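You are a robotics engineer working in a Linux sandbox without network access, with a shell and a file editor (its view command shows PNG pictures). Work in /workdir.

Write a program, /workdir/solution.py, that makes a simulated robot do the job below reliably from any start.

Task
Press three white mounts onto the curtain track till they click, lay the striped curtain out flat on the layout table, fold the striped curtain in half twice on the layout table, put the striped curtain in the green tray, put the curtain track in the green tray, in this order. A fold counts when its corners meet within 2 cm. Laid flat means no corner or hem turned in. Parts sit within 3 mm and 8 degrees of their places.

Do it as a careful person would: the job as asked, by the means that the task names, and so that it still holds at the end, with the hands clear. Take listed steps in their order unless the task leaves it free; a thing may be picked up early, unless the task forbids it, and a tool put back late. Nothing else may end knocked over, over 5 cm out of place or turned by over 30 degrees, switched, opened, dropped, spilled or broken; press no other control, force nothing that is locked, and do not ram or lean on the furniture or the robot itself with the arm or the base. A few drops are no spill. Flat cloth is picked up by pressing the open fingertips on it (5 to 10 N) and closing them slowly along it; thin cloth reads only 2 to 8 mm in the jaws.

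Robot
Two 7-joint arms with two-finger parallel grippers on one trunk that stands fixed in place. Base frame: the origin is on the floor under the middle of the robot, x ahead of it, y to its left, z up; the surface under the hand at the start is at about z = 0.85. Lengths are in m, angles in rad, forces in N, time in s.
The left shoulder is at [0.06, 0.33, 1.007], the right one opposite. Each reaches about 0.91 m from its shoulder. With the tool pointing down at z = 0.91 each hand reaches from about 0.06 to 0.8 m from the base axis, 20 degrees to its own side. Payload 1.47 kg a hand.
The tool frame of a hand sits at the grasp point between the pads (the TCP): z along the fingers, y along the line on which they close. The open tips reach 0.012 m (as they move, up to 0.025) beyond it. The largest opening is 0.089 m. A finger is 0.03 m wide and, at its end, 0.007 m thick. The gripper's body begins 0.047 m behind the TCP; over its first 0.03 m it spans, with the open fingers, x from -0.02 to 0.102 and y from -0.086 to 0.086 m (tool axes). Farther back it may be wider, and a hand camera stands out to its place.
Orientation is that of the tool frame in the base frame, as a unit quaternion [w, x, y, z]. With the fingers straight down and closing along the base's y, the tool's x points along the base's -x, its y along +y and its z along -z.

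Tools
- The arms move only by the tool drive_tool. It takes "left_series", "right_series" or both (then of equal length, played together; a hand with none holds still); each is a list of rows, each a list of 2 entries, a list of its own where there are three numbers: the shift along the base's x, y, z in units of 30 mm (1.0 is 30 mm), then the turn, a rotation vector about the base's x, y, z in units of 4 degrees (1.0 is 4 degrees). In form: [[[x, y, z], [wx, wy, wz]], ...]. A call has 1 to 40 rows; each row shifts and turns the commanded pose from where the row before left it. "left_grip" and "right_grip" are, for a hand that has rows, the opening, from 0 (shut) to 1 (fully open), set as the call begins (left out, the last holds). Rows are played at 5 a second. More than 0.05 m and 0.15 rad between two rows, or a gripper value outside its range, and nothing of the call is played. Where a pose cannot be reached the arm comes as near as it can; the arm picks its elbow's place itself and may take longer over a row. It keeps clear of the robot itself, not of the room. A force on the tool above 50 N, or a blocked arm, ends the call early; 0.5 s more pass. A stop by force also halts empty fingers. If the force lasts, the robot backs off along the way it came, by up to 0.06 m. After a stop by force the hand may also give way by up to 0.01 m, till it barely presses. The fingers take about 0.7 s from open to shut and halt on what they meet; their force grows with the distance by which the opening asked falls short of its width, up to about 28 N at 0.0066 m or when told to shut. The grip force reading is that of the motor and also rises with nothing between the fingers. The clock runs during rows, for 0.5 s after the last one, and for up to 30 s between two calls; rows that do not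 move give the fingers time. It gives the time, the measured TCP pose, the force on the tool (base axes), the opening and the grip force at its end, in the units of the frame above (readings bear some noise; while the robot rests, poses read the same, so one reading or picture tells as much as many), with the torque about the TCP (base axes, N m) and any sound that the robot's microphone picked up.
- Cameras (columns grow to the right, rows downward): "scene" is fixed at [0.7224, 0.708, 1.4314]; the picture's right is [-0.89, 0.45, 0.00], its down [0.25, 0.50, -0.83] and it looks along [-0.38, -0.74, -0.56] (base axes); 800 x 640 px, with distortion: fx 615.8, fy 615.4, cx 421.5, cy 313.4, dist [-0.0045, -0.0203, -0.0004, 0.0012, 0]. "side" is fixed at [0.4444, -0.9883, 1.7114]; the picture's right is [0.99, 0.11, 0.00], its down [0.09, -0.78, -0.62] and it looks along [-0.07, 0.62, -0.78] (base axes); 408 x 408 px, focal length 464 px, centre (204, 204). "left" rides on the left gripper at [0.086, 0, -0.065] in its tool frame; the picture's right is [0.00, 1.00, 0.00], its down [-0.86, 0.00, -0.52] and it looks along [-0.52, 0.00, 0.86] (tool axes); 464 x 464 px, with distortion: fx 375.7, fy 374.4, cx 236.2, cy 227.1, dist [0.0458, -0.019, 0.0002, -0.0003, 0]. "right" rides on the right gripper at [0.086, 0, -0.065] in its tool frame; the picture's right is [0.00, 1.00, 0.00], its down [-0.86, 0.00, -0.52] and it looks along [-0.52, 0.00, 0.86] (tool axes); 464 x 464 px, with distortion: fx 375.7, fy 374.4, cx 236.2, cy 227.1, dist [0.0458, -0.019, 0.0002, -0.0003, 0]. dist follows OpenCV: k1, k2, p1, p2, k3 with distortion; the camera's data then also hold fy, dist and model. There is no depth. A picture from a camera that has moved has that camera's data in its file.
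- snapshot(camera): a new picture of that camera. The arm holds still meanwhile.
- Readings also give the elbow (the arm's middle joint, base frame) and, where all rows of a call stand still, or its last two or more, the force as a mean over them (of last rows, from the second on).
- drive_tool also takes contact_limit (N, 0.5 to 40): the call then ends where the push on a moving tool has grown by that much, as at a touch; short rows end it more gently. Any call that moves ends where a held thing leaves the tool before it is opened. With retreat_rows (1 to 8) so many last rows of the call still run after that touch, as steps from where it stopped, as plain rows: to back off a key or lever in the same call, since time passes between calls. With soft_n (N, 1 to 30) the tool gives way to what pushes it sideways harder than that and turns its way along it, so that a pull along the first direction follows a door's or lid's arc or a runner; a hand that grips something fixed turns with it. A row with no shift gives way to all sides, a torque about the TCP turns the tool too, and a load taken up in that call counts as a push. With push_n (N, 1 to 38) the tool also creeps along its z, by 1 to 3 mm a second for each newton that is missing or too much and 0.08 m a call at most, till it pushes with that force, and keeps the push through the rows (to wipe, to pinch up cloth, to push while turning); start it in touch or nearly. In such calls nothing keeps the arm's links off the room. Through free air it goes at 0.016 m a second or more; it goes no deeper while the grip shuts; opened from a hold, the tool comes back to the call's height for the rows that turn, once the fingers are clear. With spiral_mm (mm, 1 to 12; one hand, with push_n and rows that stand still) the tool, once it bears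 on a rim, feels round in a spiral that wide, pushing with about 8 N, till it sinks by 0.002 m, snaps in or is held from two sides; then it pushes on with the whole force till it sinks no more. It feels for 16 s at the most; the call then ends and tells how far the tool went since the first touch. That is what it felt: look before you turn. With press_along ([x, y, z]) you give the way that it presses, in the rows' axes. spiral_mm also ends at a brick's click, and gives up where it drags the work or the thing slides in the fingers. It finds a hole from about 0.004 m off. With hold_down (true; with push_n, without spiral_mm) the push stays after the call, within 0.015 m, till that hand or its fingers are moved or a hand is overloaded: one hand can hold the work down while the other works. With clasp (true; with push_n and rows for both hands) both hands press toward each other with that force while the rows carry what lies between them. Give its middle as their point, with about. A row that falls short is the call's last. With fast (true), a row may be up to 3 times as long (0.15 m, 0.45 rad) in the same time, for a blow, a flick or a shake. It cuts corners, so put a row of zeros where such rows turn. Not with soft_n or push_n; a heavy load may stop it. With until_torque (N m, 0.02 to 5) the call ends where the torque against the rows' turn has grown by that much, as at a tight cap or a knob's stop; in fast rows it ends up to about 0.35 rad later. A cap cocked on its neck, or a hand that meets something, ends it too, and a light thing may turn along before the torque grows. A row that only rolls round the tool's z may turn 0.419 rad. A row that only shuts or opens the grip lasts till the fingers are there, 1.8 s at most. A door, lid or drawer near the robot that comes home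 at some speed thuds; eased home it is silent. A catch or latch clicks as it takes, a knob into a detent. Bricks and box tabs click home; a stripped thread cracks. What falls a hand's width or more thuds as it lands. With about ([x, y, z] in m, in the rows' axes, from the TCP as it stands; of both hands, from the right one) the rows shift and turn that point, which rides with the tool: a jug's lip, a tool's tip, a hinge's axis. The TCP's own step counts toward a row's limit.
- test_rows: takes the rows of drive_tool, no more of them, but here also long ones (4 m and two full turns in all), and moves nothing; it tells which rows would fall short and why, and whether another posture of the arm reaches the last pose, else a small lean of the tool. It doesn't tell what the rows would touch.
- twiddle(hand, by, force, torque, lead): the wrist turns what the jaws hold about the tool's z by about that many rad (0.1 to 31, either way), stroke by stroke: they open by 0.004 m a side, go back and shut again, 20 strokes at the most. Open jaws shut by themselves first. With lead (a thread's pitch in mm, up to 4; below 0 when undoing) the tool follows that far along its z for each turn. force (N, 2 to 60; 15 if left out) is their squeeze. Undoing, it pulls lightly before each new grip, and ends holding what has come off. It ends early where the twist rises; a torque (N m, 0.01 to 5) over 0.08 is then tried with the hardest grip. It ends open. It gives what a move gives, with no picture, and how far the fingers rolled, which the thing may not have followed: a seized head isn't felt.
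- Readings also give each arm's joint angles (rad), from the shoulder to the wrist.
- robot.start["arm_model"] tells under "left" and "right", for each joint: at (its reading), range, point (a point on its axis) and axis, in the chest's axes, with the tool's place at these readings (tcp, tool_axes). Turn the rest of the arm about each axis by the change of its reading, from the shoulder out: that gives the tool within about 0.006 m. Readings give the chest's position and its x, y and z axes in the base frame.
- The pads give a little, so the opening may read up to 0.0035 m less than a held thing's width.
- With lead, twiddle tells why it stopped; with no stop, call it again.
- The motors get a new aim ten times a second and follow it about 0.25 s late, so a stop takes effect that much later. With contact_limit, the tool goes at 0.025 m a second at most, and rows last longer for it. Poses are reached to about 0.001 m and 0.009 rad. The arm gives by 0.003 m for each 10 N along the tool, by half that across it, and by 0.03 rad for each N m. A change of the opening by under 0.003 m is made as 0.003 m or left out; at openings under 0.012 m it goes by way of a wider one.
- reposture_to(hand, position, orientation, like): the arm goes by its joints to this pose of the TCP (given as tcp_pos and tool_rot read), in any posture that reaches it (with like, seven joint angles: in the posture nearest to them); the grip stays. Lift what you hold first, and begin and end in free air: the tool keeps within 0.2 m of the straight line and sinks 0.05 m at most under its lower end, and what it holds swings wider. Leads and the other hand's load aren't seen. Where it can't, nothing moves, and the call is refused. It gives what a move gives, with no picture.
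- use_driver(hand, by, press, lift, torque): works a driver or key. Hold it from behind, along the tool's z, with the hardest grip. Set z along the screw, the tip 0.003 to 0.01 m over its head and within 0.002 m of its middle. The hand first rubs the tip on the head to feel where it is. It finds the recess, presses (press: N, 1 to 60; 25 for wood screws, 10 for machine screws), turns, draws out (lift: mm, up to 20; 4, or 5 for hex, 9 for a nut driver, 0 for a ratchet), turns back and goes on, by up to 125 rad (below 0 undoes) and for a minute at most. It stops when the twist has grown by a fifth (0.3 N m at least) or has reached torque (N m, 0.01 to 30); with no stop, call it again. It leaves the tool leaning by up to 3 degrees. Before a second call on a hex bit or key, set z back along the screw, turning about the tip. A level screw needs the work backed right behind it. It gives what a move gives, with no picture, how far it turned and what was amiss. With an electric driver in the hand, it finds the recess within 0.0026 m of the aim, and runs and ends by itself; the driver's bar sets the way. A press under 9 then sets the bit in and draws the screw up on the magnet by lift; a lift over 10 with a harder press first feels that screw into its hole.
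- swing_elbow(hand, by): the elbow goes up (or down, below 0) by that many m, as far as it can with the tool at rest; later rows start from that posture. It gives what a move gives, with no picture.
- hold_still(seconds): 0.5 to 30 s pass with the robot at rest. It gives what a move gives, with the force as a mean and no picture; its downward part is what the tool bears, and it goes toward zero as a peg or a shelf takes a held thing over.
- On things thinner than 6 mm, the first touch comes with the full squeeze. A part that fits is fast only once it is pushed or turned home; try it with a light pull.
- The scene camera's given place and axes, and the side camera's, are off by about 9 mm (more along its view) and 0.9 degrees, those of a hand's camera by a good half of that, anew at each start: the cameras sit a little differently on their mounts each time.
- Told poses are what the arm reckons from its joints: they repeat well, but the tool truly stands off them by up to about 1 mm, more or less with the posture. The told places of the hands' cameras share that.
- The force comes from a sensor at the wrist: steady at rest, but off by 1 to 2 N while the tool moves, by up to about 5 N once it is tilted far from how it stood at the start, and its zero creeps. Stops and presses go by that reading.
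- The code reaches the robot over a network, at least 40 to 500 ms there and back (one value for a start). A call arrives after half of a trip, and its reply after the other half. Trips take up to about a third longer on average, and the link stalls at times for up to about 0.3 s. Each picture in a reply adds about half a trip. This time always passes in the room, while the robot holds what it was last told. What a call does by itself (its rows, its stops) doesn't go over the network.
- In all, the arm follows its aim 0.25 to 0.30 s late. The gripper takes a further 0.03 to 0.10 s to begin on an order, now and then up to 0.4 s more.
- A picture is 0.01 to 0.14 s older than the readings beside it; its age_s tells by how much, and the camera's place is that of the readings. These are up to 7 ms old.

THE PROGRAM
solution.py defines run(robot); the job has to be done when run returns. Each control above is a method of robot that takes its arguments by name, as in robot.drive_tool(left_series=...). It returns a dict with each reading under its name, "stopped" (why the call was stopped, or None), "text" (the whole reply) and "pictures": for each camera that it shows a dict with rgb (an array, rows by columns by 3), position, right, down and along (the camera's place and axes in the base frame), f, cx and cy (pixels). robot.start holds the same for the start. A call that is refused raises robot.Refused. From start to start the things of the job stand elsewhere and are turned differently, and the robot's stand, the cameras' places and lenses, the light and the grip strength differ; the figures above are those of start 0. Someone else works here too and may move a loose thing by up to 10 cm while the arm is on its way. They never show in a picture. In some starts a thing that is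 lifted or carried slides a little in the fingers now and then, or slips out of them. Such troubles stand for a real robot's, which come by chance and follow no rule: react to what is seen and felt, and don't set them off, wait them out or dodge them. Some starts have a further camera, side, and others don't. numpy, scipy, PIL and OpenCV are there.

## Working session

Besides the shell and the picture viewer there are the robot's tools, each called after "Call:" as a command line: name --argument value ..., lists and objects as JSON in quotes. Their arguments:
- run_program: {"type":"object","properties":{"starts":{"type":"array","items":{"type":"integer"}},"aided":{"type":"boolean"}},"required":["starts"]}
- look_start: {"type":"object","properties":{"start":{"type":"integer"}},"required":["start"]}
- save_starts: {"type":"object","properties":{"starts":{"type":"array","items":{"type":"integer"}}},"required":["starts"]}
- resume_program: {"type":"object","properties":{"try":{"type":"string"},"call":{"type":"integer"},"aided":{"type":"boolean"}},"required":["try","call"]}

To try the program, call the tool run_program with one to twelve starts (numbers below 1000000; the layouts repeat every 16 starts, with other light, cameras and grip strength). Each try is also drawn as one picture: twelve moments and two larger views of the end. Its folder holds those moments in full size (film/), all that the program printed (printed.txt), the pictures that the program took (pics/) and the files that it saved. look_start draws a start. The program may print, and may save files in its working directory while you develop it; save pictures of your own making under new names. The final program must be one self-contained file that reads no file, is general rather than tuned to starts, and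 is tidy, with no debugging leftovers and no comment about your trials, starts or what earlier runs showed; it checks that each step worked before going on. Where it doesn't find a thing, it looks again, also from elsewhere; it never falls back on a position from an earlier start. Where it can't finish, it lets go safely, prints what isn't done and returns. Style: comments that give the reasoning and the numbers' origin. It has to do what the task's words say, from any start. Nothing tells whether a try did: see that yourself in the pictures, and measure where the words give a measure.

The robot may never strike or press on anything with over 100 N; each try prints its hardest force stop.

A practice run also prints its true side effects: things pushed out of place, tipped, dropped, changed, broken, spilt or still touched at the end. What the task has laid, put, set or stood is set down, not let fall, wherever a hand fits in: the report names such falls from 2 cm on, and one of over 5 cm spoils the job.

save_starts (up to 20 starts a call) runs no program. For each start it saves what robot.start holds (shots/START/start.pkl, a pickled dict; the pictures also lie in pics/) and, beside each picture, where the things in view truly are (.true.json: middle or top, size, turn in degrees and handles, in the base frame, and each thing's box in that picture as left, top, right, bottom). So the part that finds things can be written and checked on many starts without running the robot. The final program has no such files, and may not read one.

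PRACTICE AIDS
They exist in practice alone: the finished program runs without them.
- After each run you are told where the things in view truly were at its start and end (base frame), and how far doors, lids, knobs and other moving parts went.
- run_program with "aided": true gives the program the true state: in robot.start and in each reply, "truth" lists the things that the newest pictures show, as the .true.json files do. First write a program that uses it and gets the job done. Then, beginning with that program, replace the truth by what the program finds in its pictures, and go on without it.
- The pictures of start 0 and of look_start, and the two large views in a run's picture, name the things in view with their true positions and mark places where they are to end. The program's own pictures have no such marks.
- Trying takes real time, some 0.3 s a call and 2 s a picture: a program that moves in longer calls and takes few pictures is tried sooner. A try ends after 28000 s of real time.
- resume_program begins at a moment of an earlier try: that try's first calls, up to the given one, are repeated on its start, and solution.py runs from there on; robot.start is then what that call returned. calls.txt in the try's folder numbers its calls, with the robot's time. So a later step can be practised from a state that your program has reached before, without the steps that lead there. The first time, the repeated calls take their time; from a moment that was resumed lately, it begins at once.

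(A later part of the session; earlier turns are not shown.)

```bash
cd /workdir; cat prog/20_pictures.py prog/40_cloth.py
```

```text
# ---------------------------------------------------------------------------------- pictures

class Picture:
    """A hand camera's picture, with its geometry and its colours relative to the table's wood.

    Colour is kept as log(R/G) and log(G/B): these hardly change in shadow, and taking off the
    wood's own values removes the camera's colour cast.
    """

    def __init__(self, data, tool, opening, error=np.zeros(6)):
        self.told = np.array(data['position'], float), np.array(
            [data['right'], data['down'], data['along']], float).T
        self.lens = np.array([[data['f'], 0, data['cx']],
                              [0, data.get('fy', data['f']), data['cy']], [0, 0, 1]], float)
        self.dist = np.array(data.get('dist', [0] * 5), float)
        self.tool, self.opening = tool, opening
        self.correct(error)
        rgb = cv2.GaussianBlur(np.asarray(data['rgb'], np.float32), (0, 0), 0.7) + 4
        self.light = np.log(rgb.mean(2))
        red, yellow = np.log(rgb[..., 0] / rgb[..., 1]), np.log(rgb[..., 1] / rgb[..., 2])
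        # Wood reads about (0.22, 0.35) and fills most of any view; home in on its own value.
        wood = np.array([0.22, 0.35])
        for spread in (0.2, 0.12, 0.08):
            near = (abs(red - wood[0]) < spread) & (abs(yellow - wood[1]) < 1.4 * spread)
            if near.any():
                wood = np.median(red[near]), np.median(yellow[near])
        self.red, self.yellow = red - np.float32(wood[0]), yellow - np.float32(wood[1])
        self.light -= np.median(self.light[near] if near.any() else self.light)

    def correct(self, error):
        """Apply the camera's mounting error: a shift and a turn in its own axes."""
        position, axes = self.told
        self.position = position + axes @ error[:3]
        self.axes = axes @ Rotation.from_rotvec(error[3:]).as_matrix()

    def pixel(self, points):
        q = (np.asarray(points, float) - self.position) @ self.axes
        depth = np.maximum(q[..., 2], 1e-3)
        x, y = q[..., 0] / depth, q[..., 1] / depth
        k1, k2, p1, p2, k3 = self.dist
        r2 = np.minimum(x * x + y * y, 1.5)     # the lens model only holds inside the picture
        gain = 1 + r2 * (k1 + r2 * (k2 + r2 * k3))
        u = x * gain + 2 * p1 * x * y + p2 * (r2 + 2 * x * x)
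        v = y * gain + p1 * (r2 + 2 * y * y) + 2 * p2 * x * y
        return np.stack([u, v], -1) * np.diag(self.lens)[:2] + self.lens[:2, 2]

    def point(self, pixels, z):
        """Where the rays of these pixels (n by 2) meet the level z."""
        flat = cv2.undistortPoints(np.asarray(pixels, float)[:, None], self.lens, self.dist)[:, 0]
        rays = at_height(flat, 1.0) @ self.axes.T
        return (self.position + rays * (z - self.position[2]) / rays[:, 2:])[:, :2]

    def clear(self):
        """1 where the view is not hidden by the hand's own fingers and their links."""
        mask = np.ones(self.light.shape, np.uint8)
        half, tip = self.opening / 2, TIP + 0.001 - 1.64 * self.opening ** 2
        for side in (-1, 1):
            hull = [[x, side * y, z] for x in (-0.016, 0.016) for y, z in (
                (half - 0.001, tip), (half + 0.009, tip), (half - 0.001, -0.05),
                (half + 0.018, tip - 0.03), (half + 0.045, -0.05))]
            outline = self.pixel(self.tool.p + np.array(hull) @ self.tool.axes().T)
            cv2.fillConvexPoly(mask, cv2.convexHull(outline.round().astype(np.int32)), 0)
        return mask


class Plan:
    """Pictures redrawn from straight above on the level z, in a grid that is turned by `turn`
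    about `origin`. Each cell comes from the picture that sees it most steeply."""

    def __init__(self, pictures, z, cell, origin, half_size, turn=0.0):
        self.cell, self.origin = cell, np.asarray(origin, float)[:2]
        self.frame = np.array([unit(turn), normal(unit(turn))])
        self.middle = np.round(np.broadcast_to(half_size, 2) / cell).astype(int)
        shape = tuple(2 * self.middle + 1)
        self.xy = self.place(np.stack(np.indices(shape), -1))
        self.light, self.red, self.yellow = np.zeros((3,) + shape, np.float32)
        best = np.full(shape, np.inf)
        for picture in pictures:
            uv = picture.pixel(at_height(self.xy, z)).astype(np.float32)
            warp = lambda image: cv2.remap(image, uv[..., 0], uv[..., 1], cv2.INTER_LINEAR)
            off = norm(self.xy - picture.position[:2])
            use = (warp(picture.clear().astype(np.float32)) > 0.99) & (off < best)
            best[use] = off[use]
            for name in ('light', 'red', 'yellow'):
                getattr(self, name)[use] = warp(getattr(picture, name))[use]
        self.seen = np.isfinite(best)
        # White, grey and black read about (-0.17, -0.27): `pale` is 1 there and 0 on wood.
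        self.pale = -(self.red + self.yellow) / 0.44
        self.wood = self.seen & (abs(self.red) < 0.11) & (abs(self.pale) < 0.55) \
            & (self.light > -1.1)
        self.grey = np.clip((self.pale - 0.3) / 0.4, 0, 1) * self.seen \
            * (self.pale < 2) * (self.red > -0.42) * (self.red < 0.05)

    def place(self, index):
        return self.origin + (np.asarray(index) - self.middle) * self.cell @ self.frame

    def index(self, xy):
        return (np.asarray(xy)[..., :2] - self.origin) @ self.frame.T / self.cell + self.middle

    def sample(self, image, xy):
        index = self.index(xy).astype(np.float32)
        rows = index.reshape(-1, index.shape[-2] if index.ndim > 1 else 1, 2)
        values = cv2.remap(image.astype(np.float32), rows[..., 1], rows[..., 0], cv2.INTER_LINEAR)
        return values.reshape(index.shape[:-1])

    def morph(self, mask, operation, diameter):
        size = int(round(diameter / self.cell)) | 1
        disc = cv2.getStructuringElement(cv2.MORPH_ELLIPSE, (size, size))
        return cv2.morphologyEx(mask.astype(np.uint8), operation, disc) > 0

    def opened(self, mask, diameter):
        return self.morph(mask, cv2.MORPH_OPEN, diameter)

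    def closed(self, mask, diameter):
        return self.morph(mask, cv2.MORPH_CLOSE, diameter)

    def distance(self, mask):
        """Distance from each cell to the mask, in m."""
        return cv2.distanceTransform((~mask).astype(np.uint8), cv2.DIST_L2, 5) * self.cell

    def blurred(self, image, sigma):
        return cv2.GaussianBlur(image.astype(np.float32), (0, 0), sigma / self.cell)


def peak(scores):
    """The index of the highest score, to a fraction of a cell, and that score."""
    top = np.unravel_index(scores.argmax(), scores.shape)
    index = np.array(top, float)
    for axis, i in enumerate(top):
        if 0 < i < scores.shape[axis] - 1:
            low, mid, high = (scores[top[:axis] + (i + k,) + top[axis + 1:]] for k in (-1, 0, 1))
            index[axis] += 0.5 * (low - high) / min(low - 2 * mid + high, -1e-9)
    return index, scores[top]


def largest(mask):
    count, labels, stats, _ = cv2.connectedComponentsWithStats(mask.astype(np.uint8))
    return labels == 1 + np.argmax(stats[1:, cv2.CC_STAT_AREA]) if count > 1 else mask


def match_grain(pictures, search):
    """Spots of the table's grain seen in two pictures: (i, j, pixels in i, pixels in j)."""
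    half, plans = 16, []       # patches of 33 mm hold a knot or two
    for picture in pictures:
        plan = Plan([picture], TABLE, 0.001, (0.52, 0.05), (0.33, 0.5))
        grain = plan.blurred(plan.light, 0.001) - plan.blurred(plan.light, 0.004)
        flat = plan.distance(plan.opened(~plan.wood, 0.005)) > 0.022
        plans.append((grain, flat))
    reach, matches = half + search, []
    inner = np.zeros_like(flat)
    inner[reach:-reach, reach:-reach] = True
    for i, (grain, flat) in enumerate(plans):
        for j, (other, other_flat) in enumerate(plans[:i]):
            spots = cv2.goodFeaturesToTrack(grain, 40, 0.01, 15, blockSize=7,
                                            mask=(flat & other_flat & inner).astype(np.uint8))
            pairs = []
            for col, row in [] if spots is None else spots[:, 0].astype(int):
                cut = lambda image, n: image[row - n:row + n + 1, col - n:col + n + 1]
                shift, score = peak(cv2.matchTemplate(cut(other, reach), cut(grain, half),
                                                      cv2.TM_CCOEFF_NORMED))
                if score > 0.7 and abs(shift - search).max() < search:
                    pairs.append([[row, col], [row, col] + shift - search])
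            if len(pairs) > 2:
                spots = at_height(plan.place(pairs), TABLE)
                matches.append((i, j, pictures[i].pixel(spots[:, 0]),
                                pictures[j].pixel(spots[:, 1])))
    return matches


def camera_errors(shots):
    """Mounting errors of the hand cameras that make all (hand, picture) agree about the table."""
    pictures = [picture for _, picture in shots]
    spread = np.tile([0.005] * 3 + [0.009] * 3, 2)      # as the robot's data give it

    def misfit(errors):
        for hand, picture in shots:
            picture.correct(errors.reshape(2, 6)[HANDS.index(hand)])
        gaps = [(pictures[i].point(a, TABLE) - pictures[j].point(b, TABLE)).ravel() / 0.0005
                for i, j, a, b in matches]
        return np.concatenate(gaps + [errors / spread])

    errors = np.zeros(12)
    for search in (28, 5):                              # mm: first wide, then fine
        matches = match_grain(pictures, search)
        for loss in ('soft_l1', 'cauchy'):
            errors = least_squares(misfit, errors, loss=loss, x_scale=spread).x
        misfit(errors)
    return dict(zip(HANDS, errors.reshape(2, 6)))


# ---------------------------------------------------------------------------------- seeing the curtain

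FOLDED_SIZE = ([0.407, 0.326], [0.33, 0.205], [0.207, 0.168])     # outlines after 0, 1 and 2 folds


def orange(plan):
    """Body and hem of the striped curtain. Glare takes the hem's (red, yellow) down to
    (0.2, -0.07); the red swatch reads (0.6, -0.17)."""
    return plan.opened((plan.red > 0.16) & (plan.yellow > 0.4 * plan.red - 0.22), 0.003)


def line_through(points):
    middle = points.mean(0)
    direction = np.linalg.svd(points - middle, full_matrices=False)[2][0]
    return middle, direction * np.sign(direction @ (points[-1] - points[0]) + 1e-12)


def crossing(a, b):
    """Where two lines (point, direction) meet."""
    return a[0] + a[1] * ((b[0] - a[0]) @ normal(b[1])) / (a[1] @ normal(b[1]) + 1e-12)


@dataclass
class Corner:
    """A corner of the curtain, with the directions in which its two edges leave it."""
    xy: np.ndarray
    edges: list
    number: int             # of its point on the outline
    taped: bool
    clear: bool             # square, with hem or tape on both edges; else it may be turned in


class Cloth:
    """The striped curtain from above: orange with cream stripes, a white tape along one edge
    and a dark hem along the other three. An edge that shows neither is a fold."""

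    def __init__(self, pictures, near, table):
        self.plan = plan = Plan(pictures, TABLE + 0.002, 0.001, near, (0.42, 0.5))
        # Closing by 20 mm bridges the cream stripes, by 45 mm the tape as well.
        core = largest(plan.closed(orange(plan), 0.02))
        self.found = core.sum() * plan.cell ** 2 > 0.004
        if not self.found:
            return
        close_by = plan.distance(core) < 0.035
        coloured = orange(plan) & close_by
        white = (plan.pale > 0.5) & (plan.grey > 0) & (plan.light > -0.6) & close_by \
            & (plan.closed(coloured, 0.045) | ~table.marked(plan.xy))
        self.tape = plan.opened(plan.closed(white, 0.003), 0.014)   # too wide for a stripe
        # From body to hem the hue, (G - B) / (R - B), drops by 0.09 and the light by 0.3.
        red, blue = np.exp(plan.red + 0.17), np.exp(-plan.yellow - 0.27)
        self.shade = ((1 - blue) / np.maximum(red - blue, 1e-3) / 0.09 + plan.light / 0.3) / 2
        self.coloured = coloured
        # A 3 mm strip of the body shows outside the tape, whose corners the opening has rounded.
        fringe = (plan.distance(self.tape) < 0.006) & (white | (plan.red > 0.08))
        body = largest(plan.closed(core | coloured | self.tape | fringe, 0.016))
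        # Tape that lies on paint leaves a notch.
        body |= plan.closed(body, 0.09) & (plan.distance((plan.pale > 0.5) & table.marked(plan.xy)) < 0.006)
        border = max(cv2.findContours(body.astype(np.uint8), cv2.RETR_EXTERNAL,
                                      cv2.CHAIN_APPROX_NONE)[0], key=len)
        self.body = cv2.fillPoly(np.zeros(body.shape, np.uint8), [border], 1) > 0
        self.tape &= self.body
        self.centre = plan.xy[self.body].mean(0)
        self.whole = plan.distance(~plan.seen)[self.body].min() > 0.003
        # The outline in steps of 1 mm, running anticlockwise.
        points = plan.place(border[:, 0, ::-1])
        if cv2.contourArea(points.astype(np.float32), oriented=True) < 0:
            points = points[::-1]
        run = np.cumsum(norm(points - np.roll(points, 1, 0)))
        self.outline = np.stack([np.interp(np.arange(0, run[-1], 0.001), run, c) for c in points.T], -1)
        # Where the tape lies on paint, white on white, the outline is a guess.
        self.sure = plan.sample(plan.distance(plan.opened((plan.pale > 0.5) & table.marked(plan.xy) & ~self.body, 0.008)),
                                self.outline) > 0.006
        self.sure |= plan.sample(plan.distance(plan.opened(coloured, 0.008)), self.outline) < 0.003

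    def stretch(self, start, first, last):
        """Outline points from `first` to `last` mm on from the point numbered `start`."""
        return self.outline[(start + np.linspace(first, last, abs(last - first) + 1).astype(int))
                            % len(self.outline)]

    def trim(self, start, way, inward):
        """'tape' or 'hem' if the outline shows that from this point on, else None. The hem is
        14 to 21 mm wide and the tape runs from 3 to 28 mm inside the edge."""
        def band(image, first, last, depths):
            return self.plan.sample(image, self.stretch(start, first * way, last * way)
                                    + np.array(depths)[:, None, None] * inward)

        if band(self.tape, 10, 48, [0.013]).mean() > 0.7:
            return 'tape'
        hem, body = (32, 48, [0.005, 0.007, 0.009]), (32, 62, np.arange(0.025, 0.045, 0.002))
        plain = band(self.coloured, *body) > 0.9        # between the stripes
        if band(self.coloured, *hem).mean() > 0.7 and plain.mean() > 0.15 \
                and np.median(band(self.shade, *body)[plain]) - np.median(band(self.shade, *hem)) > 0.55:
            return 'hem'
        return None

    def corners(self):
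        """The sharp bends of the outline that are, or may be, corners of the curtain."""
        ahead, behind = (np.roll(self.outline, n, 0) - self.outline for n in (-30, 30))
        angle = np.arctan2(ahead[:, 0] * behind[:, 1] - ahead[:, 1] * behind[:, 0],
                           (ahead * behind).sum(1)) % (2 * PI)
        sharpest = np.min([np.roll(angle, n) for n in range(-20, 21)], 0)
        to_tape = self.plan.distance(self.tape)
        for i in np.flatnonzero((angle == sharpest) & (angle < 2.3)):
            lines = [line_through(self.stretch(i, 5 * way, 36 * way)) for way in (1, -1)]
            xy, edges = crossing(*lines), [line[1] for line in lines]
            trims = [self.trim(i, 1, normal(edges[0])), self.trim(i, -1, -normal(edges[1]))]
            clear = norm(xy - self.outline[i]) < 0.012 and abs(edges[0] @ edges[1]) < 0.45 \
                and None not in trims and 'hem' in trims
            if not clear:
                middle = heading(ahead[i]) + angle[i] / 2
                xy, edges = self.outline[i], [unit(middle - PI / 4), unit(middle + PI / 4)]
            yield Corner(xy, edges, i, self.plan.sample(to_tape, xy) < 0.03, clear)

    def edges(self):
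        """Pairs of corners with a real edge between them, and how much that is in doubt."""
        for a, b in permutations(list(self.corners()), 2):
            gap, run = norm(b.xy - a.xy), (b.number - a.number) % len(self.outline)
            if 0.14 < gap and run < 1300 * gap + 20:
                trims = [self.trim(a.number + n, 1, normal(line_through(self.stretch(a.number + n, 20, 60))[1]))
                         for n in range(-20, run - 60, 20)]
                bent = 2 - (a.edges[0] - b.edges[1]) @ (b.xy - a.xy) / gap
                folded = trims.count(None) / len(trims)
                if bent < 1 and (folded < 0.5 or a.clear and b.clear):
                    yield a, b, bent + folded + 1.5 * (2 - a.clear - b.clear)

    def tape_ends(self):
        """Points on the visible tape 15 mm from its two ends, the right one first."""
        points = self.plan.xy[self.tape]
        if len(points) < 200:
            return None
        middle, direction = line_through(points)
        along = (points - middle) @ direction * np.sign(direction[1] + 1e-9)
        ends = [points[abs(along - limit) < 0.03] for limit in (along.min(), along.max())]
        return [end[norm(end - np.median(end, axis=0)).argmin()] for end in ends]

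    def quadrangle(self):
        """The corners, anticlockwise, of four straight sides fitted to the outline, and the
        outline's largest distance from those sides."""
        outline = self.outline[self.sure]
        box = cv2.boxPoints(cv2.minAreaRect(outline.astype(np.float32))).astype(float)
        box = box[np.argsort([heading(c - box.mean(0)) for c in box])]
        for _ in range(2):
            sides = [(a, (b - a) / norm(b - a)) for a, b in zip(box, np.roll(box, -1, 0))]
            off = np.array([abs((outline - a) @ normal(d)) for a, d in sides])
            own = [outline[off.argmin(0) == k] for k in range(4)]
            if min(map(len, own)) < 20:
                return box, np.inf
            lines = [line_through(points) for points in own]
            box = np.array([crossing(lines[k - 1], lines[k]) for k in range(4)])
        return box, off.min(0).max()

    def flaw(self, folds=0):
        """How far, in m, the outline is from that of the curtain lying flat, folded that often.
        A corner that is turned in by 2 cm leaves the outline 1 cm inside the straight sides."""
        box, ragged = self.quadrangle()
        sides = norm(np.roll(box, -1, 0) - box)
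        size = np.roll(FOLDED_SIZE[folds] * 2, int(sides[1] + sides[3] > sides[0] + sides[2]))
        skew = abs(norm(box[0] - box[2]) - norm(box[1] - box[3])) / 2
        return max(abs(sides - size).max(), skew, 1.5 * ragged) if self.whole else np.inf

    def between_stripes(self, xy, long):
        """The point nearest to xy, in the direction `long`, that is midway between two stripes."""
        along = np.arange(-1.5, 1.5, 0.02) * STRIPE_PITCH
        cream = self.plan.sample(self.plan.blurred(self.plan.pale, 0.003), xy + along[:, None] * long)
        return xy + np.angle(-cream @ np.exp(2j * PI * along / STRIPE_PITCH)) / (2 * PI) * STRIPE_PITCH * long

    def spread(self):
        """The share of the curtain's area that its outline covers."""
        return self.body.sum() * self.plan.cell ** 2 / (CLOTH_LONG * CLOTH_SHORT)


class Table:
    """What lies on the table that is no part of the job, from a view of all of it."""

    def __init__(self, pictures):
        self.plan = plan = Plan(pictures, TABLE, 0.002, (0.5, 0), (0.42, 0.8))
        curtain = plan.distance(largest(plan.closed(orange(plan), 0.02)))
        other = plan.seen & ~plan.wood & (curtain > 0.035)
        # The paint spots are flat and at most 5 cm across, so they are in nobody's way.
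        things = plan.opened(other & (plan.grey < 0.1), 0.012) | plan.opened(other, 0.06)
        self.marks = plan.distance(plan.seen & (plan.pale > 0.4) & (curtain > 0.035)) < 0.004
        self.clearance = plan.distance(things)
        self.to_curtain = curtain
        wood = plan.xy[plan.opened(plan.wood, 0.02) & (abs(plan.xy[..., 1]) < 0.3)]
        self.edge = np.percentile(wood[:, 0], 0.5)      # x of the table's near edge

    def marked(self, xy):
        return self.plan.sample(self.marks, xy) > 0.5

    def room(self, xy):
        """The least distance of these points from other things and from the table's edge."""
        return min(self.plan.sample(self.clearance, xy).min(), np.min(xy[..., 0]) - self.edge)
```

```bash
cd /workdir; cat prog/50_arms.py prog/30_parts.py
```

```text
# ---------------------------------------------------------------------------------- moving

PARK = {hand: Pose([0.33, 0.45 * SIDE[hand], 1.1], PI) for hand in HANDS}
CLEAR = 0.965       # TCP height at which the fingertips pass over the heaped curtain (7 cm high)


def overhead(xy, z):
    """The pose whose camera, set at 0.54 rad to the fingers, looks straight down on xy."""
    return Pose([xy[0] - 0.04, xy[1], z], PI, (0.54, 0))


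def drawn_in(hand, pose):
    """The pose brought nearer the shoulder if it is at the end of the reach, where an arm stalls."""
    return pose.shifted(min(reach_room(hand, pose) - 0.04, 0) * unit(azimuth(hand, pose.p)))


class Arms:
    """The robot, moved by poses instead of rows, with calibrated pictures."""

    def __init__(self, robot):
        self.robot, self.readings = robot, robot.start
        self.errors = {hand: np.zeros(6) for hand in HANDS}
        self.clicks = 0         # mounts heard to snap on, less those heard to pop off

    def call(self, control, **arguments):
        """Work a control; returns why it was stopped, or None."""
        reply = getattr(self.robot, control)(**arguments)
        for line in reply['text'].splitlines():
            if 'heard:' in line:
                self.clicks += line.count('snap') - line.count('pop')
        self.readings = {**self.readings, **reply}
        return reply['stopped']

    def pose(self, hand):
        p = self.readings[f'{hand}_tcp_pos']
        axes = Rotation.from_quat(np.roll(self.readings[f'{hand}_tool_rot'], -1)).as_matrix()
        slant = max(norm(axes[:2, 2]), 1e-9)
        lean = axes[:2, 2] / slant * math.atan2(slant, -axes[2, 2])
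        yaw = -heading((Pose(p, 0, lean).axes().T @ axes)[:, 0])
        # The last joint tells in which turn the yaw lies.
        rough = azimuth(hand, p) + SIDE[hand] * (self.readings[f'{hand}_joint angles'][6] + PI)
        return Pose(p, rough + wrap(yaw - rough), lean)

    def width(self, hand):
        return self.readings[f'{hand}_grip_width']

    def force(self, hand):
        return np.array(self.readings[f'{hand}_contact_force'])

    def holds(self, hand, least, most):
        return least < self.width(hand) < most and self.readings[f'{hand}_grip_force'] > 12

    def look(self, hand):
        self.call('snapshot', camera=hand)
        return Picture(self.readings['pictures'][hand], self.pose(hand), self.width(hand),
                       self.errors[hand])

    def move(self, paths, opening=None, step=0.04, turn=0.13, rest=0, **options):
        """Lead one or both hands through their poses, in rows of at most `step` and `turn`,
        and add `rest` rows that stand still. Returns why it was stopped, or None."""
        legs = {hand: [self.pose(hand)] + (path if isinstance(path, list) else [path])
                for hand, path in paths.items()}
        rows = {hand: [] for hand in paths}
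        for stage in zip(*(zip(poses, poses[1:]) for poses in legs.values())):
            count = math.ceil(max(max(norm(b.p - a.p) / step, 1e-6,
                                      math.hypot(b.yaw - a.yaw, norm(b.lean - a.lean)) / turn)
                                  for a, b in stage))
            for hand, (a, b) in zip(legs, stage):
                poses = [a.toward(b, i / count) for i in range(count + 1)]
                for old, new in zip(poses, poses[1:]):
                    spin = Rotation.from_matrix(new.axes() @ old.axes().T).as_rotvec(degrees=True)
                    rows[hand].append([((new.p - old.p) / 0.03).tolist(), (spin / 4).tolist()])
        for hand in rows:
            rows[hand] += [[[0, 0, 0], [0, 0, 0]]] * rest
            if opening is not None:
                options[f'{hand}_grip'] = opening / OPEN
        for first in range(0, len(rows[hand]), 40):
            series = {f'{hand}_series': rows[hand][first:first + 40] for hand in rows}
            stopped = self.call('drive_tool', **series, **options)
            if stopped:
                return stopped
        return None

    def stay(self, hands, opening=None, rest=1, **options):
        """Work the jaws or press without moving."""
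        return self.move({hand: [] for hand in hands}, opening, rest=rest, **options)

    def arrived(self, goals, within):
        return all(norm(self.pose(hand).p - goal.p) < within
                   and abs(wrap(self.pose(hand).yaw - goal.yaw)) < 0.1 for hand, goal in goals.items())

    def settle(self, goals, within):
        """Move to the goals and take out what the arms fall short by."""
        for _ in range(3):
            if self.arrived(goals, within):
                break
            self.move(goals, rest=1)
        return self.arrived(goals, within)

    def rise(self, z=CLEAR):
        low = {hand: self.pose(hand).z(z) for hand in HANDS if self.pose(hand).p[2] < z - 0.005}
        if low:
            self.move(low)

    def travel(self, goals, opening=OPEN):
        """Take empty hands up, across and down to their goals; a hand without one makes room."""
        ends = {hand: legal(hand, goals.get(hand, PARK[hand])) for hand in HANDS}
        self.rise()
        paths = {}
        for hand, end in ends.items():
            end = end.z(max(end.p[2], CLEAR))
            paths[hand] = [drawn_in(hand, self.pose(hand).toward(end, t)) for t in (0.2, 0.6)] + [end]
        self.move(paths, opening, step=0.07, turn=0.28, rest=1, fast=True)
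        for hand in HANDS:
            self.unwind(hand, ends[hand])
        return self.settle({hand: ends[hand] for hand in goals}, 0.004)

    def unwind(self, hand, pose):
        """Bring the elbow back above the line from shoulder to wrist. Left to itself it drifts
        round the shoulder, till it hangs low over the table or the first joint is at its limit."""
        if abs(self.readings[f'{hand}_joint angles'][2]) < 1.1:
            return
        # On the way the tool may sink by 0.05 m.
        here, pose = self.pose(hand), pose.z(max(pose.p[2], CLEAR + 0.04))
        if here.p[2] < CLEAR + 0.035:
            self.move({hand: here.z(pose.p[2])})
        turn = azimuth(hand, pose.p)
        try:
            self.call('reposture_to', hand=hand, position=pose.p.tolist(),
                      orientation=np.roll(Rotation.from_matrix(pose.axes()).as_quat(), 1).tolist(),
                      like=[-SIDE[hand] * turn, 0, 0, 1.8, 0, 1.2, SIDE[hand] * (pose.yaw - turn) - PI])
        except self.robot.Refused:
            self.call('swing_elbow', hand=hand, by=0.15)

    def calibrate(self):
        """Look at the bare middle of the table from several sides and heights."""
        shots = [(hand, self.look(hand)) for hand in HANDS]
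        for view in (lambda side: Pose([0.5, 0.16 * side, 0.99], 0.0),
                     lambda side: Pose([0.52, 0.16 * side, 0.99], PI),
                     lambda side: overhead((0.52, 0.2 * side), 1.25)):
            self.travel({hand: view(SIDE[hand]) for hand in HANDS})
            shots += [(hand, self.look(hand)) for hand in HANDS]
        self.errors = camera_errors(shots)

    def survey(self, attempt=0):
        """Three pictures that cover the table; each attempt takes them from other places."""
        x, y = [(0.5, 0.0), (0.58, 0.06), (0.44, -0.06)][attempt % 3]
        left, middle, right = (overhead((x, y + aside), 1.26) for aside in (0.32, 0, -0.32))
        self.travel({'left': left, 'right': middle})
        pictures = [self.look(hand) for hand in HANDS]
        self.travel({'left': left, 'right': right})
        return pictures + [self.look('right')]


# ---------------------------------------------------------------------------------- finding parts

def ring(centre, radius, count=16):
    angles = np.arange(count) * 2 * PI / count
    return centre + radius * np.stack([np.cos(angles), np.sin(angles)], -1)


def dark_dots(plan, least):
    """Centres of the small dark spots on a grey or white ground, the darkest first."""
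    dots = plan.blurred(plan.light, 0.005) - plan.blurred(plan.light, 0.0015)
    dots[plan.blurred(plan.grey, 0.005) < 0.65] = 0
    tops = np.argwhere((dots > least) & (dots == cv2.dilate(dots, np.ones((7, 7))))
                       & (plan.distance(~plan.seen) > 0.004))
    found = []
    for row, col in sorted(tops, key=lambda top: -dots[tuple(top)]):
        if row > 0 and col > 0:
            found.append(plan.place(peak(dots[row - 1:row + 2, col - 1:col + 2])[0]
                                    + (row - 1, col - 1)))
    return found


def find_mounts(pictures, near, span, floor=TABLE):
    """Mounts that stand upright on `floor`: an evenly white disc with a dark dot in its middle.

    The dashes on the curtains' tape are oblong and paler (0.5 under their ground at most, the
    dots 0.6 and more), and the paint spots on the table have no dot. A quarter of the disc may
    be hidden, as under the edge of the curtain.
    """
    plan = Plan(pictures, floor + MOUNT_HEIGHT, 0.001, near, span)
    found = []
    for dot in dark_dots(plan, 0.1):
        face = np.median(plan.sample(plan.light, ring(dot, 0.006)))
        depth = face - plan.sample(plan.light, dot)
        rim = ring(dot, 0.01)
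        even = (plan.sample(plan.grey, rim) > 0.6) & (abs(plan.sample(plan.light, rim) - face) < 0.15)
        oblong = np.ptp(plan.sample(plan.light, ring(dot, 0.003))) > 0.35 * depth
        if depth > 0.5 and not oblong and even.mean() > 0.65:
            found.append(dot)
    return found


def has_mount(pictures, stud):
    """Whether a mount sits on this stud: its dot is 0.65 and more darker than all that is round
    it, a bare stud 0.5 at most. Of several views the steepest counts."""
    plan = Plan(pictures, TRACK_TOP + MOUNT_HEIGHT, 0.001, stud, 0.02)
    dots = plan.blurred(plan.light, 0.004) - plan.blurred(plan.light, 0.001)
    dot = plan.place(peak(dots * (norm(plan.xy - stud) < 0.005))[0])
    depth = np.percentile(plan.sample(plan.light, ring(dot, 0.006)), 20) - plan.sample(plan.light, dot)
    return depth > 0.55 and plan.sample(plan.grey, ring(dot, 0.01)).mean() > 0.75


@dataclass
class Track:
    centre: np.ndarray
    angle: float

    def along(self, distance):
        return self.centre + np.multiply.outer(distance, unit(self.angle))

    def stud(self, number):
        """Studs are numbered -1, 0 and 1."""
        return self.along(number * STUD_PITCH)

    def distance(self, xy):
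        """How far points are from the track's middle line."""
        along = np.clip((xy - self.centre) @ unit(self.angle), -TRACK_LENGTH / 2, TRACK_LENGTH / 2)
        return norm(xy - self.along(along))

    def outline(self):
        return self.along(np.linspace(-0.5, 0.5, 27) * TRACK_LENGTH)


def find_track(pictures, near, span):
    """The track: a grey bar with bare wood along both sides, which the curtains' tape lacks."""
    plan = Plan(pictures, TRACK_TOP, 0.003, near, span)
    offsets = (np.stack(np.indices((105, 105)), -1) - 52) * plan.cell
    best = (0, None)
    for angle in np.arange(0, PI, PI / 60):
        inside = abs(offsets @ unit(angle)) < 0.47 * TRACK_LENGTH
        across = offsets @ normal(unit(angle))
        mean = lambda image, kernel: cv2.filter2D(image.astype(np.float32), -1, kernel / kernel.sum(),
                                                  borderType=cv2.BORDER_CONSTANT)
        sides = [mean(plan.wood, inside & (abs(across - v) < 0.003)) for v in (-0.02, 0.02)]
        index, score = peak(mean(plan.grey, inside & (abs(across) < 0.005))
                            + 0.4 * np.minimum(*sides))
        if score > best[0]:
            best = score, Track(plan.place(index), angle)
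    return refine_track(pictures, best[1], 0.05) if best[0] > 0.8 else None


def refine_track(pictures, guess, slack):
    """Fit the track's long edges and the inner edges of its black end caps, starting from a
    guess that may be `slack` off lengthwise. None if it is not there; one end in view is enough."""
    track = fit_track_edges(pictures, guess, 0.45 * TRACK_LENGTH)
    if track is None:
        return None
    plan = Plan(pictures, TRACK_TOP, 0.0005, track.centre, (0.18 + slack, 0.005), track.angle)
    seen = plan.seen.all(1)
    light = np.where(seen, plan.light.mean(1), np.nan)
    spots = plan.middle[0] + np.arange(-slack, slack, plan.cell) / plan.cell
    read = lambda u: np.interp(spots + u / plan.cell, np.arange(len(light)), light)
    cap = TRACK_LENGTH / 2 - 0.006          # the caps are 6 mm long
    step = sum(np.nan_to_num(read(end * (cap - 0.002)) - read(end * (cap + 0.002)))
               * np.nan_to_num(read(end * (cap + 0.003)) < -0.35) for end in (-1, 1))
    index, contrast = peak(step)
    return Track(track.along(index[0] * plan.cell - slack), track.angle) if contrast > 0.3 else None


def fit_track_edges(pictures, guess, half_length):
    """Shift and turn a stretch of track across its length so that its top face fits."""
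    plan = Plan(pictures, TRACK_TOP, 0.0005, guess.centre, (half_length, 0.03), guess.angle)
    grey, light = plan.blurred(plan.grey, 0.0005), plan.blurred(plan.light, 0.0005)
    cells = lambda v: int(round(v / plan.cell))
    read = lambda image, v: np.roll(image, -cells(v), 1)
    edge, fit = TRACK_WIDTH / 2, 0
    for side in (-1, 1):
        inner, outer = side * (edge - 0.001), side * (edge + 0.001)
        # The side face that shows in slanted views may be grey too, but it is darker.
        fit = fit + (read(grey, inner) - read(grey, outer) + 0.5 * read(grey, side * 0.005)
                     + 0.5 * np.minimum(abs(read(light, inner) - read(light, outer)), 0.6)) \
            * read(plan.distance(~plan.seen) > 0.002, outer)
    rows = np.flatnonzero(plan.seen[:, plan.middle[1]])[::4]
    if len(rows) < 20:
        return None
    u = (rows - rows.mean()) * plan.cell
    shifts, slopes = np.arange(-0.012, 0.012, plan.cell), np.arange(-0.1, 0.1, 0.002)
    cols = plan.middle[1] + (shifts[:, None, None] + slopes[:, None] * u) / plan.cell
    scores = fit[rows, np.clip(cols.round().astype(int), 0, fit.shape[1] - 1)].mean(-1)
    (shift, slope), score = peak(scores)
    if score < 1.2:
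        return None
    slope = slopes[0] + slope * 0.002
    shift = shifts[0] + shift * plan.cell + slope * (plan.middle[0] - rows.mean()) * plan.cell
    return Track(guess.centre + shift * normal(unit(guess.angle)), guess.angle + slope)


def find_stud(picture, track, number):
    """A bare stud, from close by. Its top is the only thing on the middle line of the plain
    metal that has a sharp edge all the way round; shadows have a soft one on a side or two."""
    line = fit_track_edges([picture], Track(track.stud(number), track.angle), 0.03)
    if line is None:
        return None
    plan = Plan([picture], TRACK_TOP + STUD_HEIGHT, 0.00025, line.centre, (0.012, 0.006), line.angle)
    fine = plan.blurred(plan.light, 0.00015) - plan.blurred(plan.light, 0.0007)
    slopes = np.stack(np.gradient(fine, plan.cell), -1) @ plan.frame
    edges = [np.max([abs(plan.sample(slopes @ way, plan.xy + radius * way))
                     for radius in np.linspace(0.0017, STUD_WIDTH / 2, 5)], 0) for way in ring(0, 1)]
    sharpness = plan.blurred(np.log(np.clip(edges, 10, 400)).mean(0), 0.0003)
    allowed = (line.distance(plan.xy) < 0.0016) & (norm(plan.xy - line.centre) < 0.008)
    index, score = peak(sharpness * allowed)
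    return plan.place(index) if score > 4.3 else None       # studs score about 5, mounts 3.5


@dataclass(eq=False)
class Mount:
    """A loose mount: the middle of its head, and the way from its foot to its head."""
    head: np.ndarray
    axis: np.ndarray

    @staticmethod
    def resting(xy, tilt=0.0, direction=0.0):
        """Upright, on its side (tilt ON_SIDE, head toward `direction`) or on its head (PI)."""
        height = {0: MOUNT_HEIGHT - 0.004, ON_SIDE: 0.0136, PI: 0.004}[tilt]
        return Mount(at_height(xy, TABLE + height),
                     at_height(math.sin(tilt) * unit(direction), math.cos(tilt)))

    def upright(self):
        return self.axis[2] > 0.9

    def on_side(self):
        return abs(self.axis[2]) < 0.9

    def grasp(self, yaw, pitch, shift=0.0):
        """A pose round the head, with the fingertips' lowest corner just above the table. A
        toppled mount is held by the very tips, to leave room for tilting them the other way."""
        room = self.head[2] - TABLE - (0.003 if self.upright() else 0.002) - FINGER / 2 * abs(math.sin(pitch))
        beyond = min(room / math.cos(pitch), 0.014 if self.upright() else 0.006)
        return pitched(self.head + at_height(shift * unit(yaw), 0), yaw, pitch, TIP - beyond)

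    def discs(self):
        """The rims of the head (8 mm high) and of the neck, as points."""
        side = np.cross(self.axis, [0.6, 0.8, 0])
        rim = ring(0, 1) @ np.array([side, np.cross(self.axis, side)]) / norm(side)
        return [np.concatenate([self.head + along * self.axis + width / 2 * rim for along in ends])
                for width, ends in ((MOUNT_HEAD, (0.004, -0.004)), (MOUNT_NECK, (0, -0.018)))]


def inspect_mount(picture, near, misleading):
    """A score (1 at best) and the mount whose outline best fits the white near a spot.
    `misleading(ground, xy)` tells where other white things lie, by the points at which a line
    of sight meets the table and the level of the track."""
    plan = Plan([picture], TRACK_TOP, 0.0005, near, 0.045)
    eye = picture.position
    ground = eye[:2] + (plan.xy - eye[:2]) * (eye[2] - TABLE) / (eye[2] - TRACK_TOP)
    white = ((2 * plan.grey - 1) * plan.seen).astype(np.float32)
    white[orange(plan) | ((white > 0) & misleading(ground, plan.xy))] = 0
    dots = dark_dots(Plan([picture], TABLE + MOUNT_HEIGHT, 0.001, near, 0.025), 0.25)
    fits = []
    for lie in [(0, 0), (PI, 0)] + [(ON_SIDE, angle) for angle in np.arange(36) * PI / 18]:
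        shape = np.zeros(white.shape, np.uint8)
        for points in Mount.resting(near, *lie).discs():
            cells = plan.index(picture.point(picture.pixel(points), TRACK_TOP))[:, ::-1]
            cv2.fillConvexPoly(shape, cv2.convexHull(cells.round().astype(np.int32)), 1)
        kernel = 2.0 * shape - (plan.distance(shape > 0) < 0.004)
        scores = cv2.filter2D(white, -1, kernel / abs(kernel).sum(), borderType=cv2.BORDER_CONSTANT)
        index, score = peak(scores * (norm(plan.xy - near[:2]) < 0.02))
        fits.append((score, Mount.resting(plan.place(index), *lie)))
        if lie[0] == 0:     # a dot speaks for an upright mount, the more so where much is hidden
            fits += [(0.26 + 0.75 * plan.sample(scores, dot), Mount.resting(dot)) for dot in dots]
    return max(fits, key=lambda fit: fit[0])


def find_held_mount(picture, below_tcp, within):
    """The dot of the mount in the jaws, in the tool's axes, taken to be that far under the TCP."""
    tool = picture.tool
    plan = Plan([picture], tool.p[2] - below_tcp, 0.0005, tool.p, 0.022)
    dots = plan.blurred(plan.light, 0.004) - plan.blurred(plan.light, 0.0012)
    dots[(plan.distance(~plan.seen) < 0.006) | (norm(plan.xy - tool.p[:2]) > within)] = 0
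    index, contrast = peak(dots)
    return at_height(plan.place(index) - tool.p[:2], 0) @ tool.axes() if contrast > 0.15 else None


def green(plan):
    return plan.opened((plan.red < -0.45) & (plan.yellow > -0.1), 0.01)


@dataclass
class Tray:
    centre: np.ndarray
    angle: float        # of its long side, which points away from the robot

    def across(self, distance):
        """A point that far to the left of the middle."""
        return self.centre + distance * normal(unit(self.angle))

    def holds(self, points):
        local = (points - self.centre) @ np.array([unit(self.angle), normal(unit(self.angle))]).T
        return (abs(local) < np.array(TRAY_SIZE) / 2 - 0.006).all()


def find_tray(pictures, near):
    """The green tray, if it is wholly in view."""
    plan = Plan(pictures, TRAY_RIM, 0.002, near, 0.36)
    cells = np.argwhere(largest(green(plan)))
    if len(cells) < 100:
        return None
    corners = plan.place(cv2.boxPoints(cv2.minAreaRect(cells.astype(np.float32))))
    long, short = sorted(np.diff(corners[:3], axis=0), key=norm, reverse=True)
    if abs(np.array([norm(long), norm(short)]) - TRAY_SIZE).max() > 0.025:
        return None
    return Tray(corners.mean(0), heading(long * np.sign(long[0])))
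```

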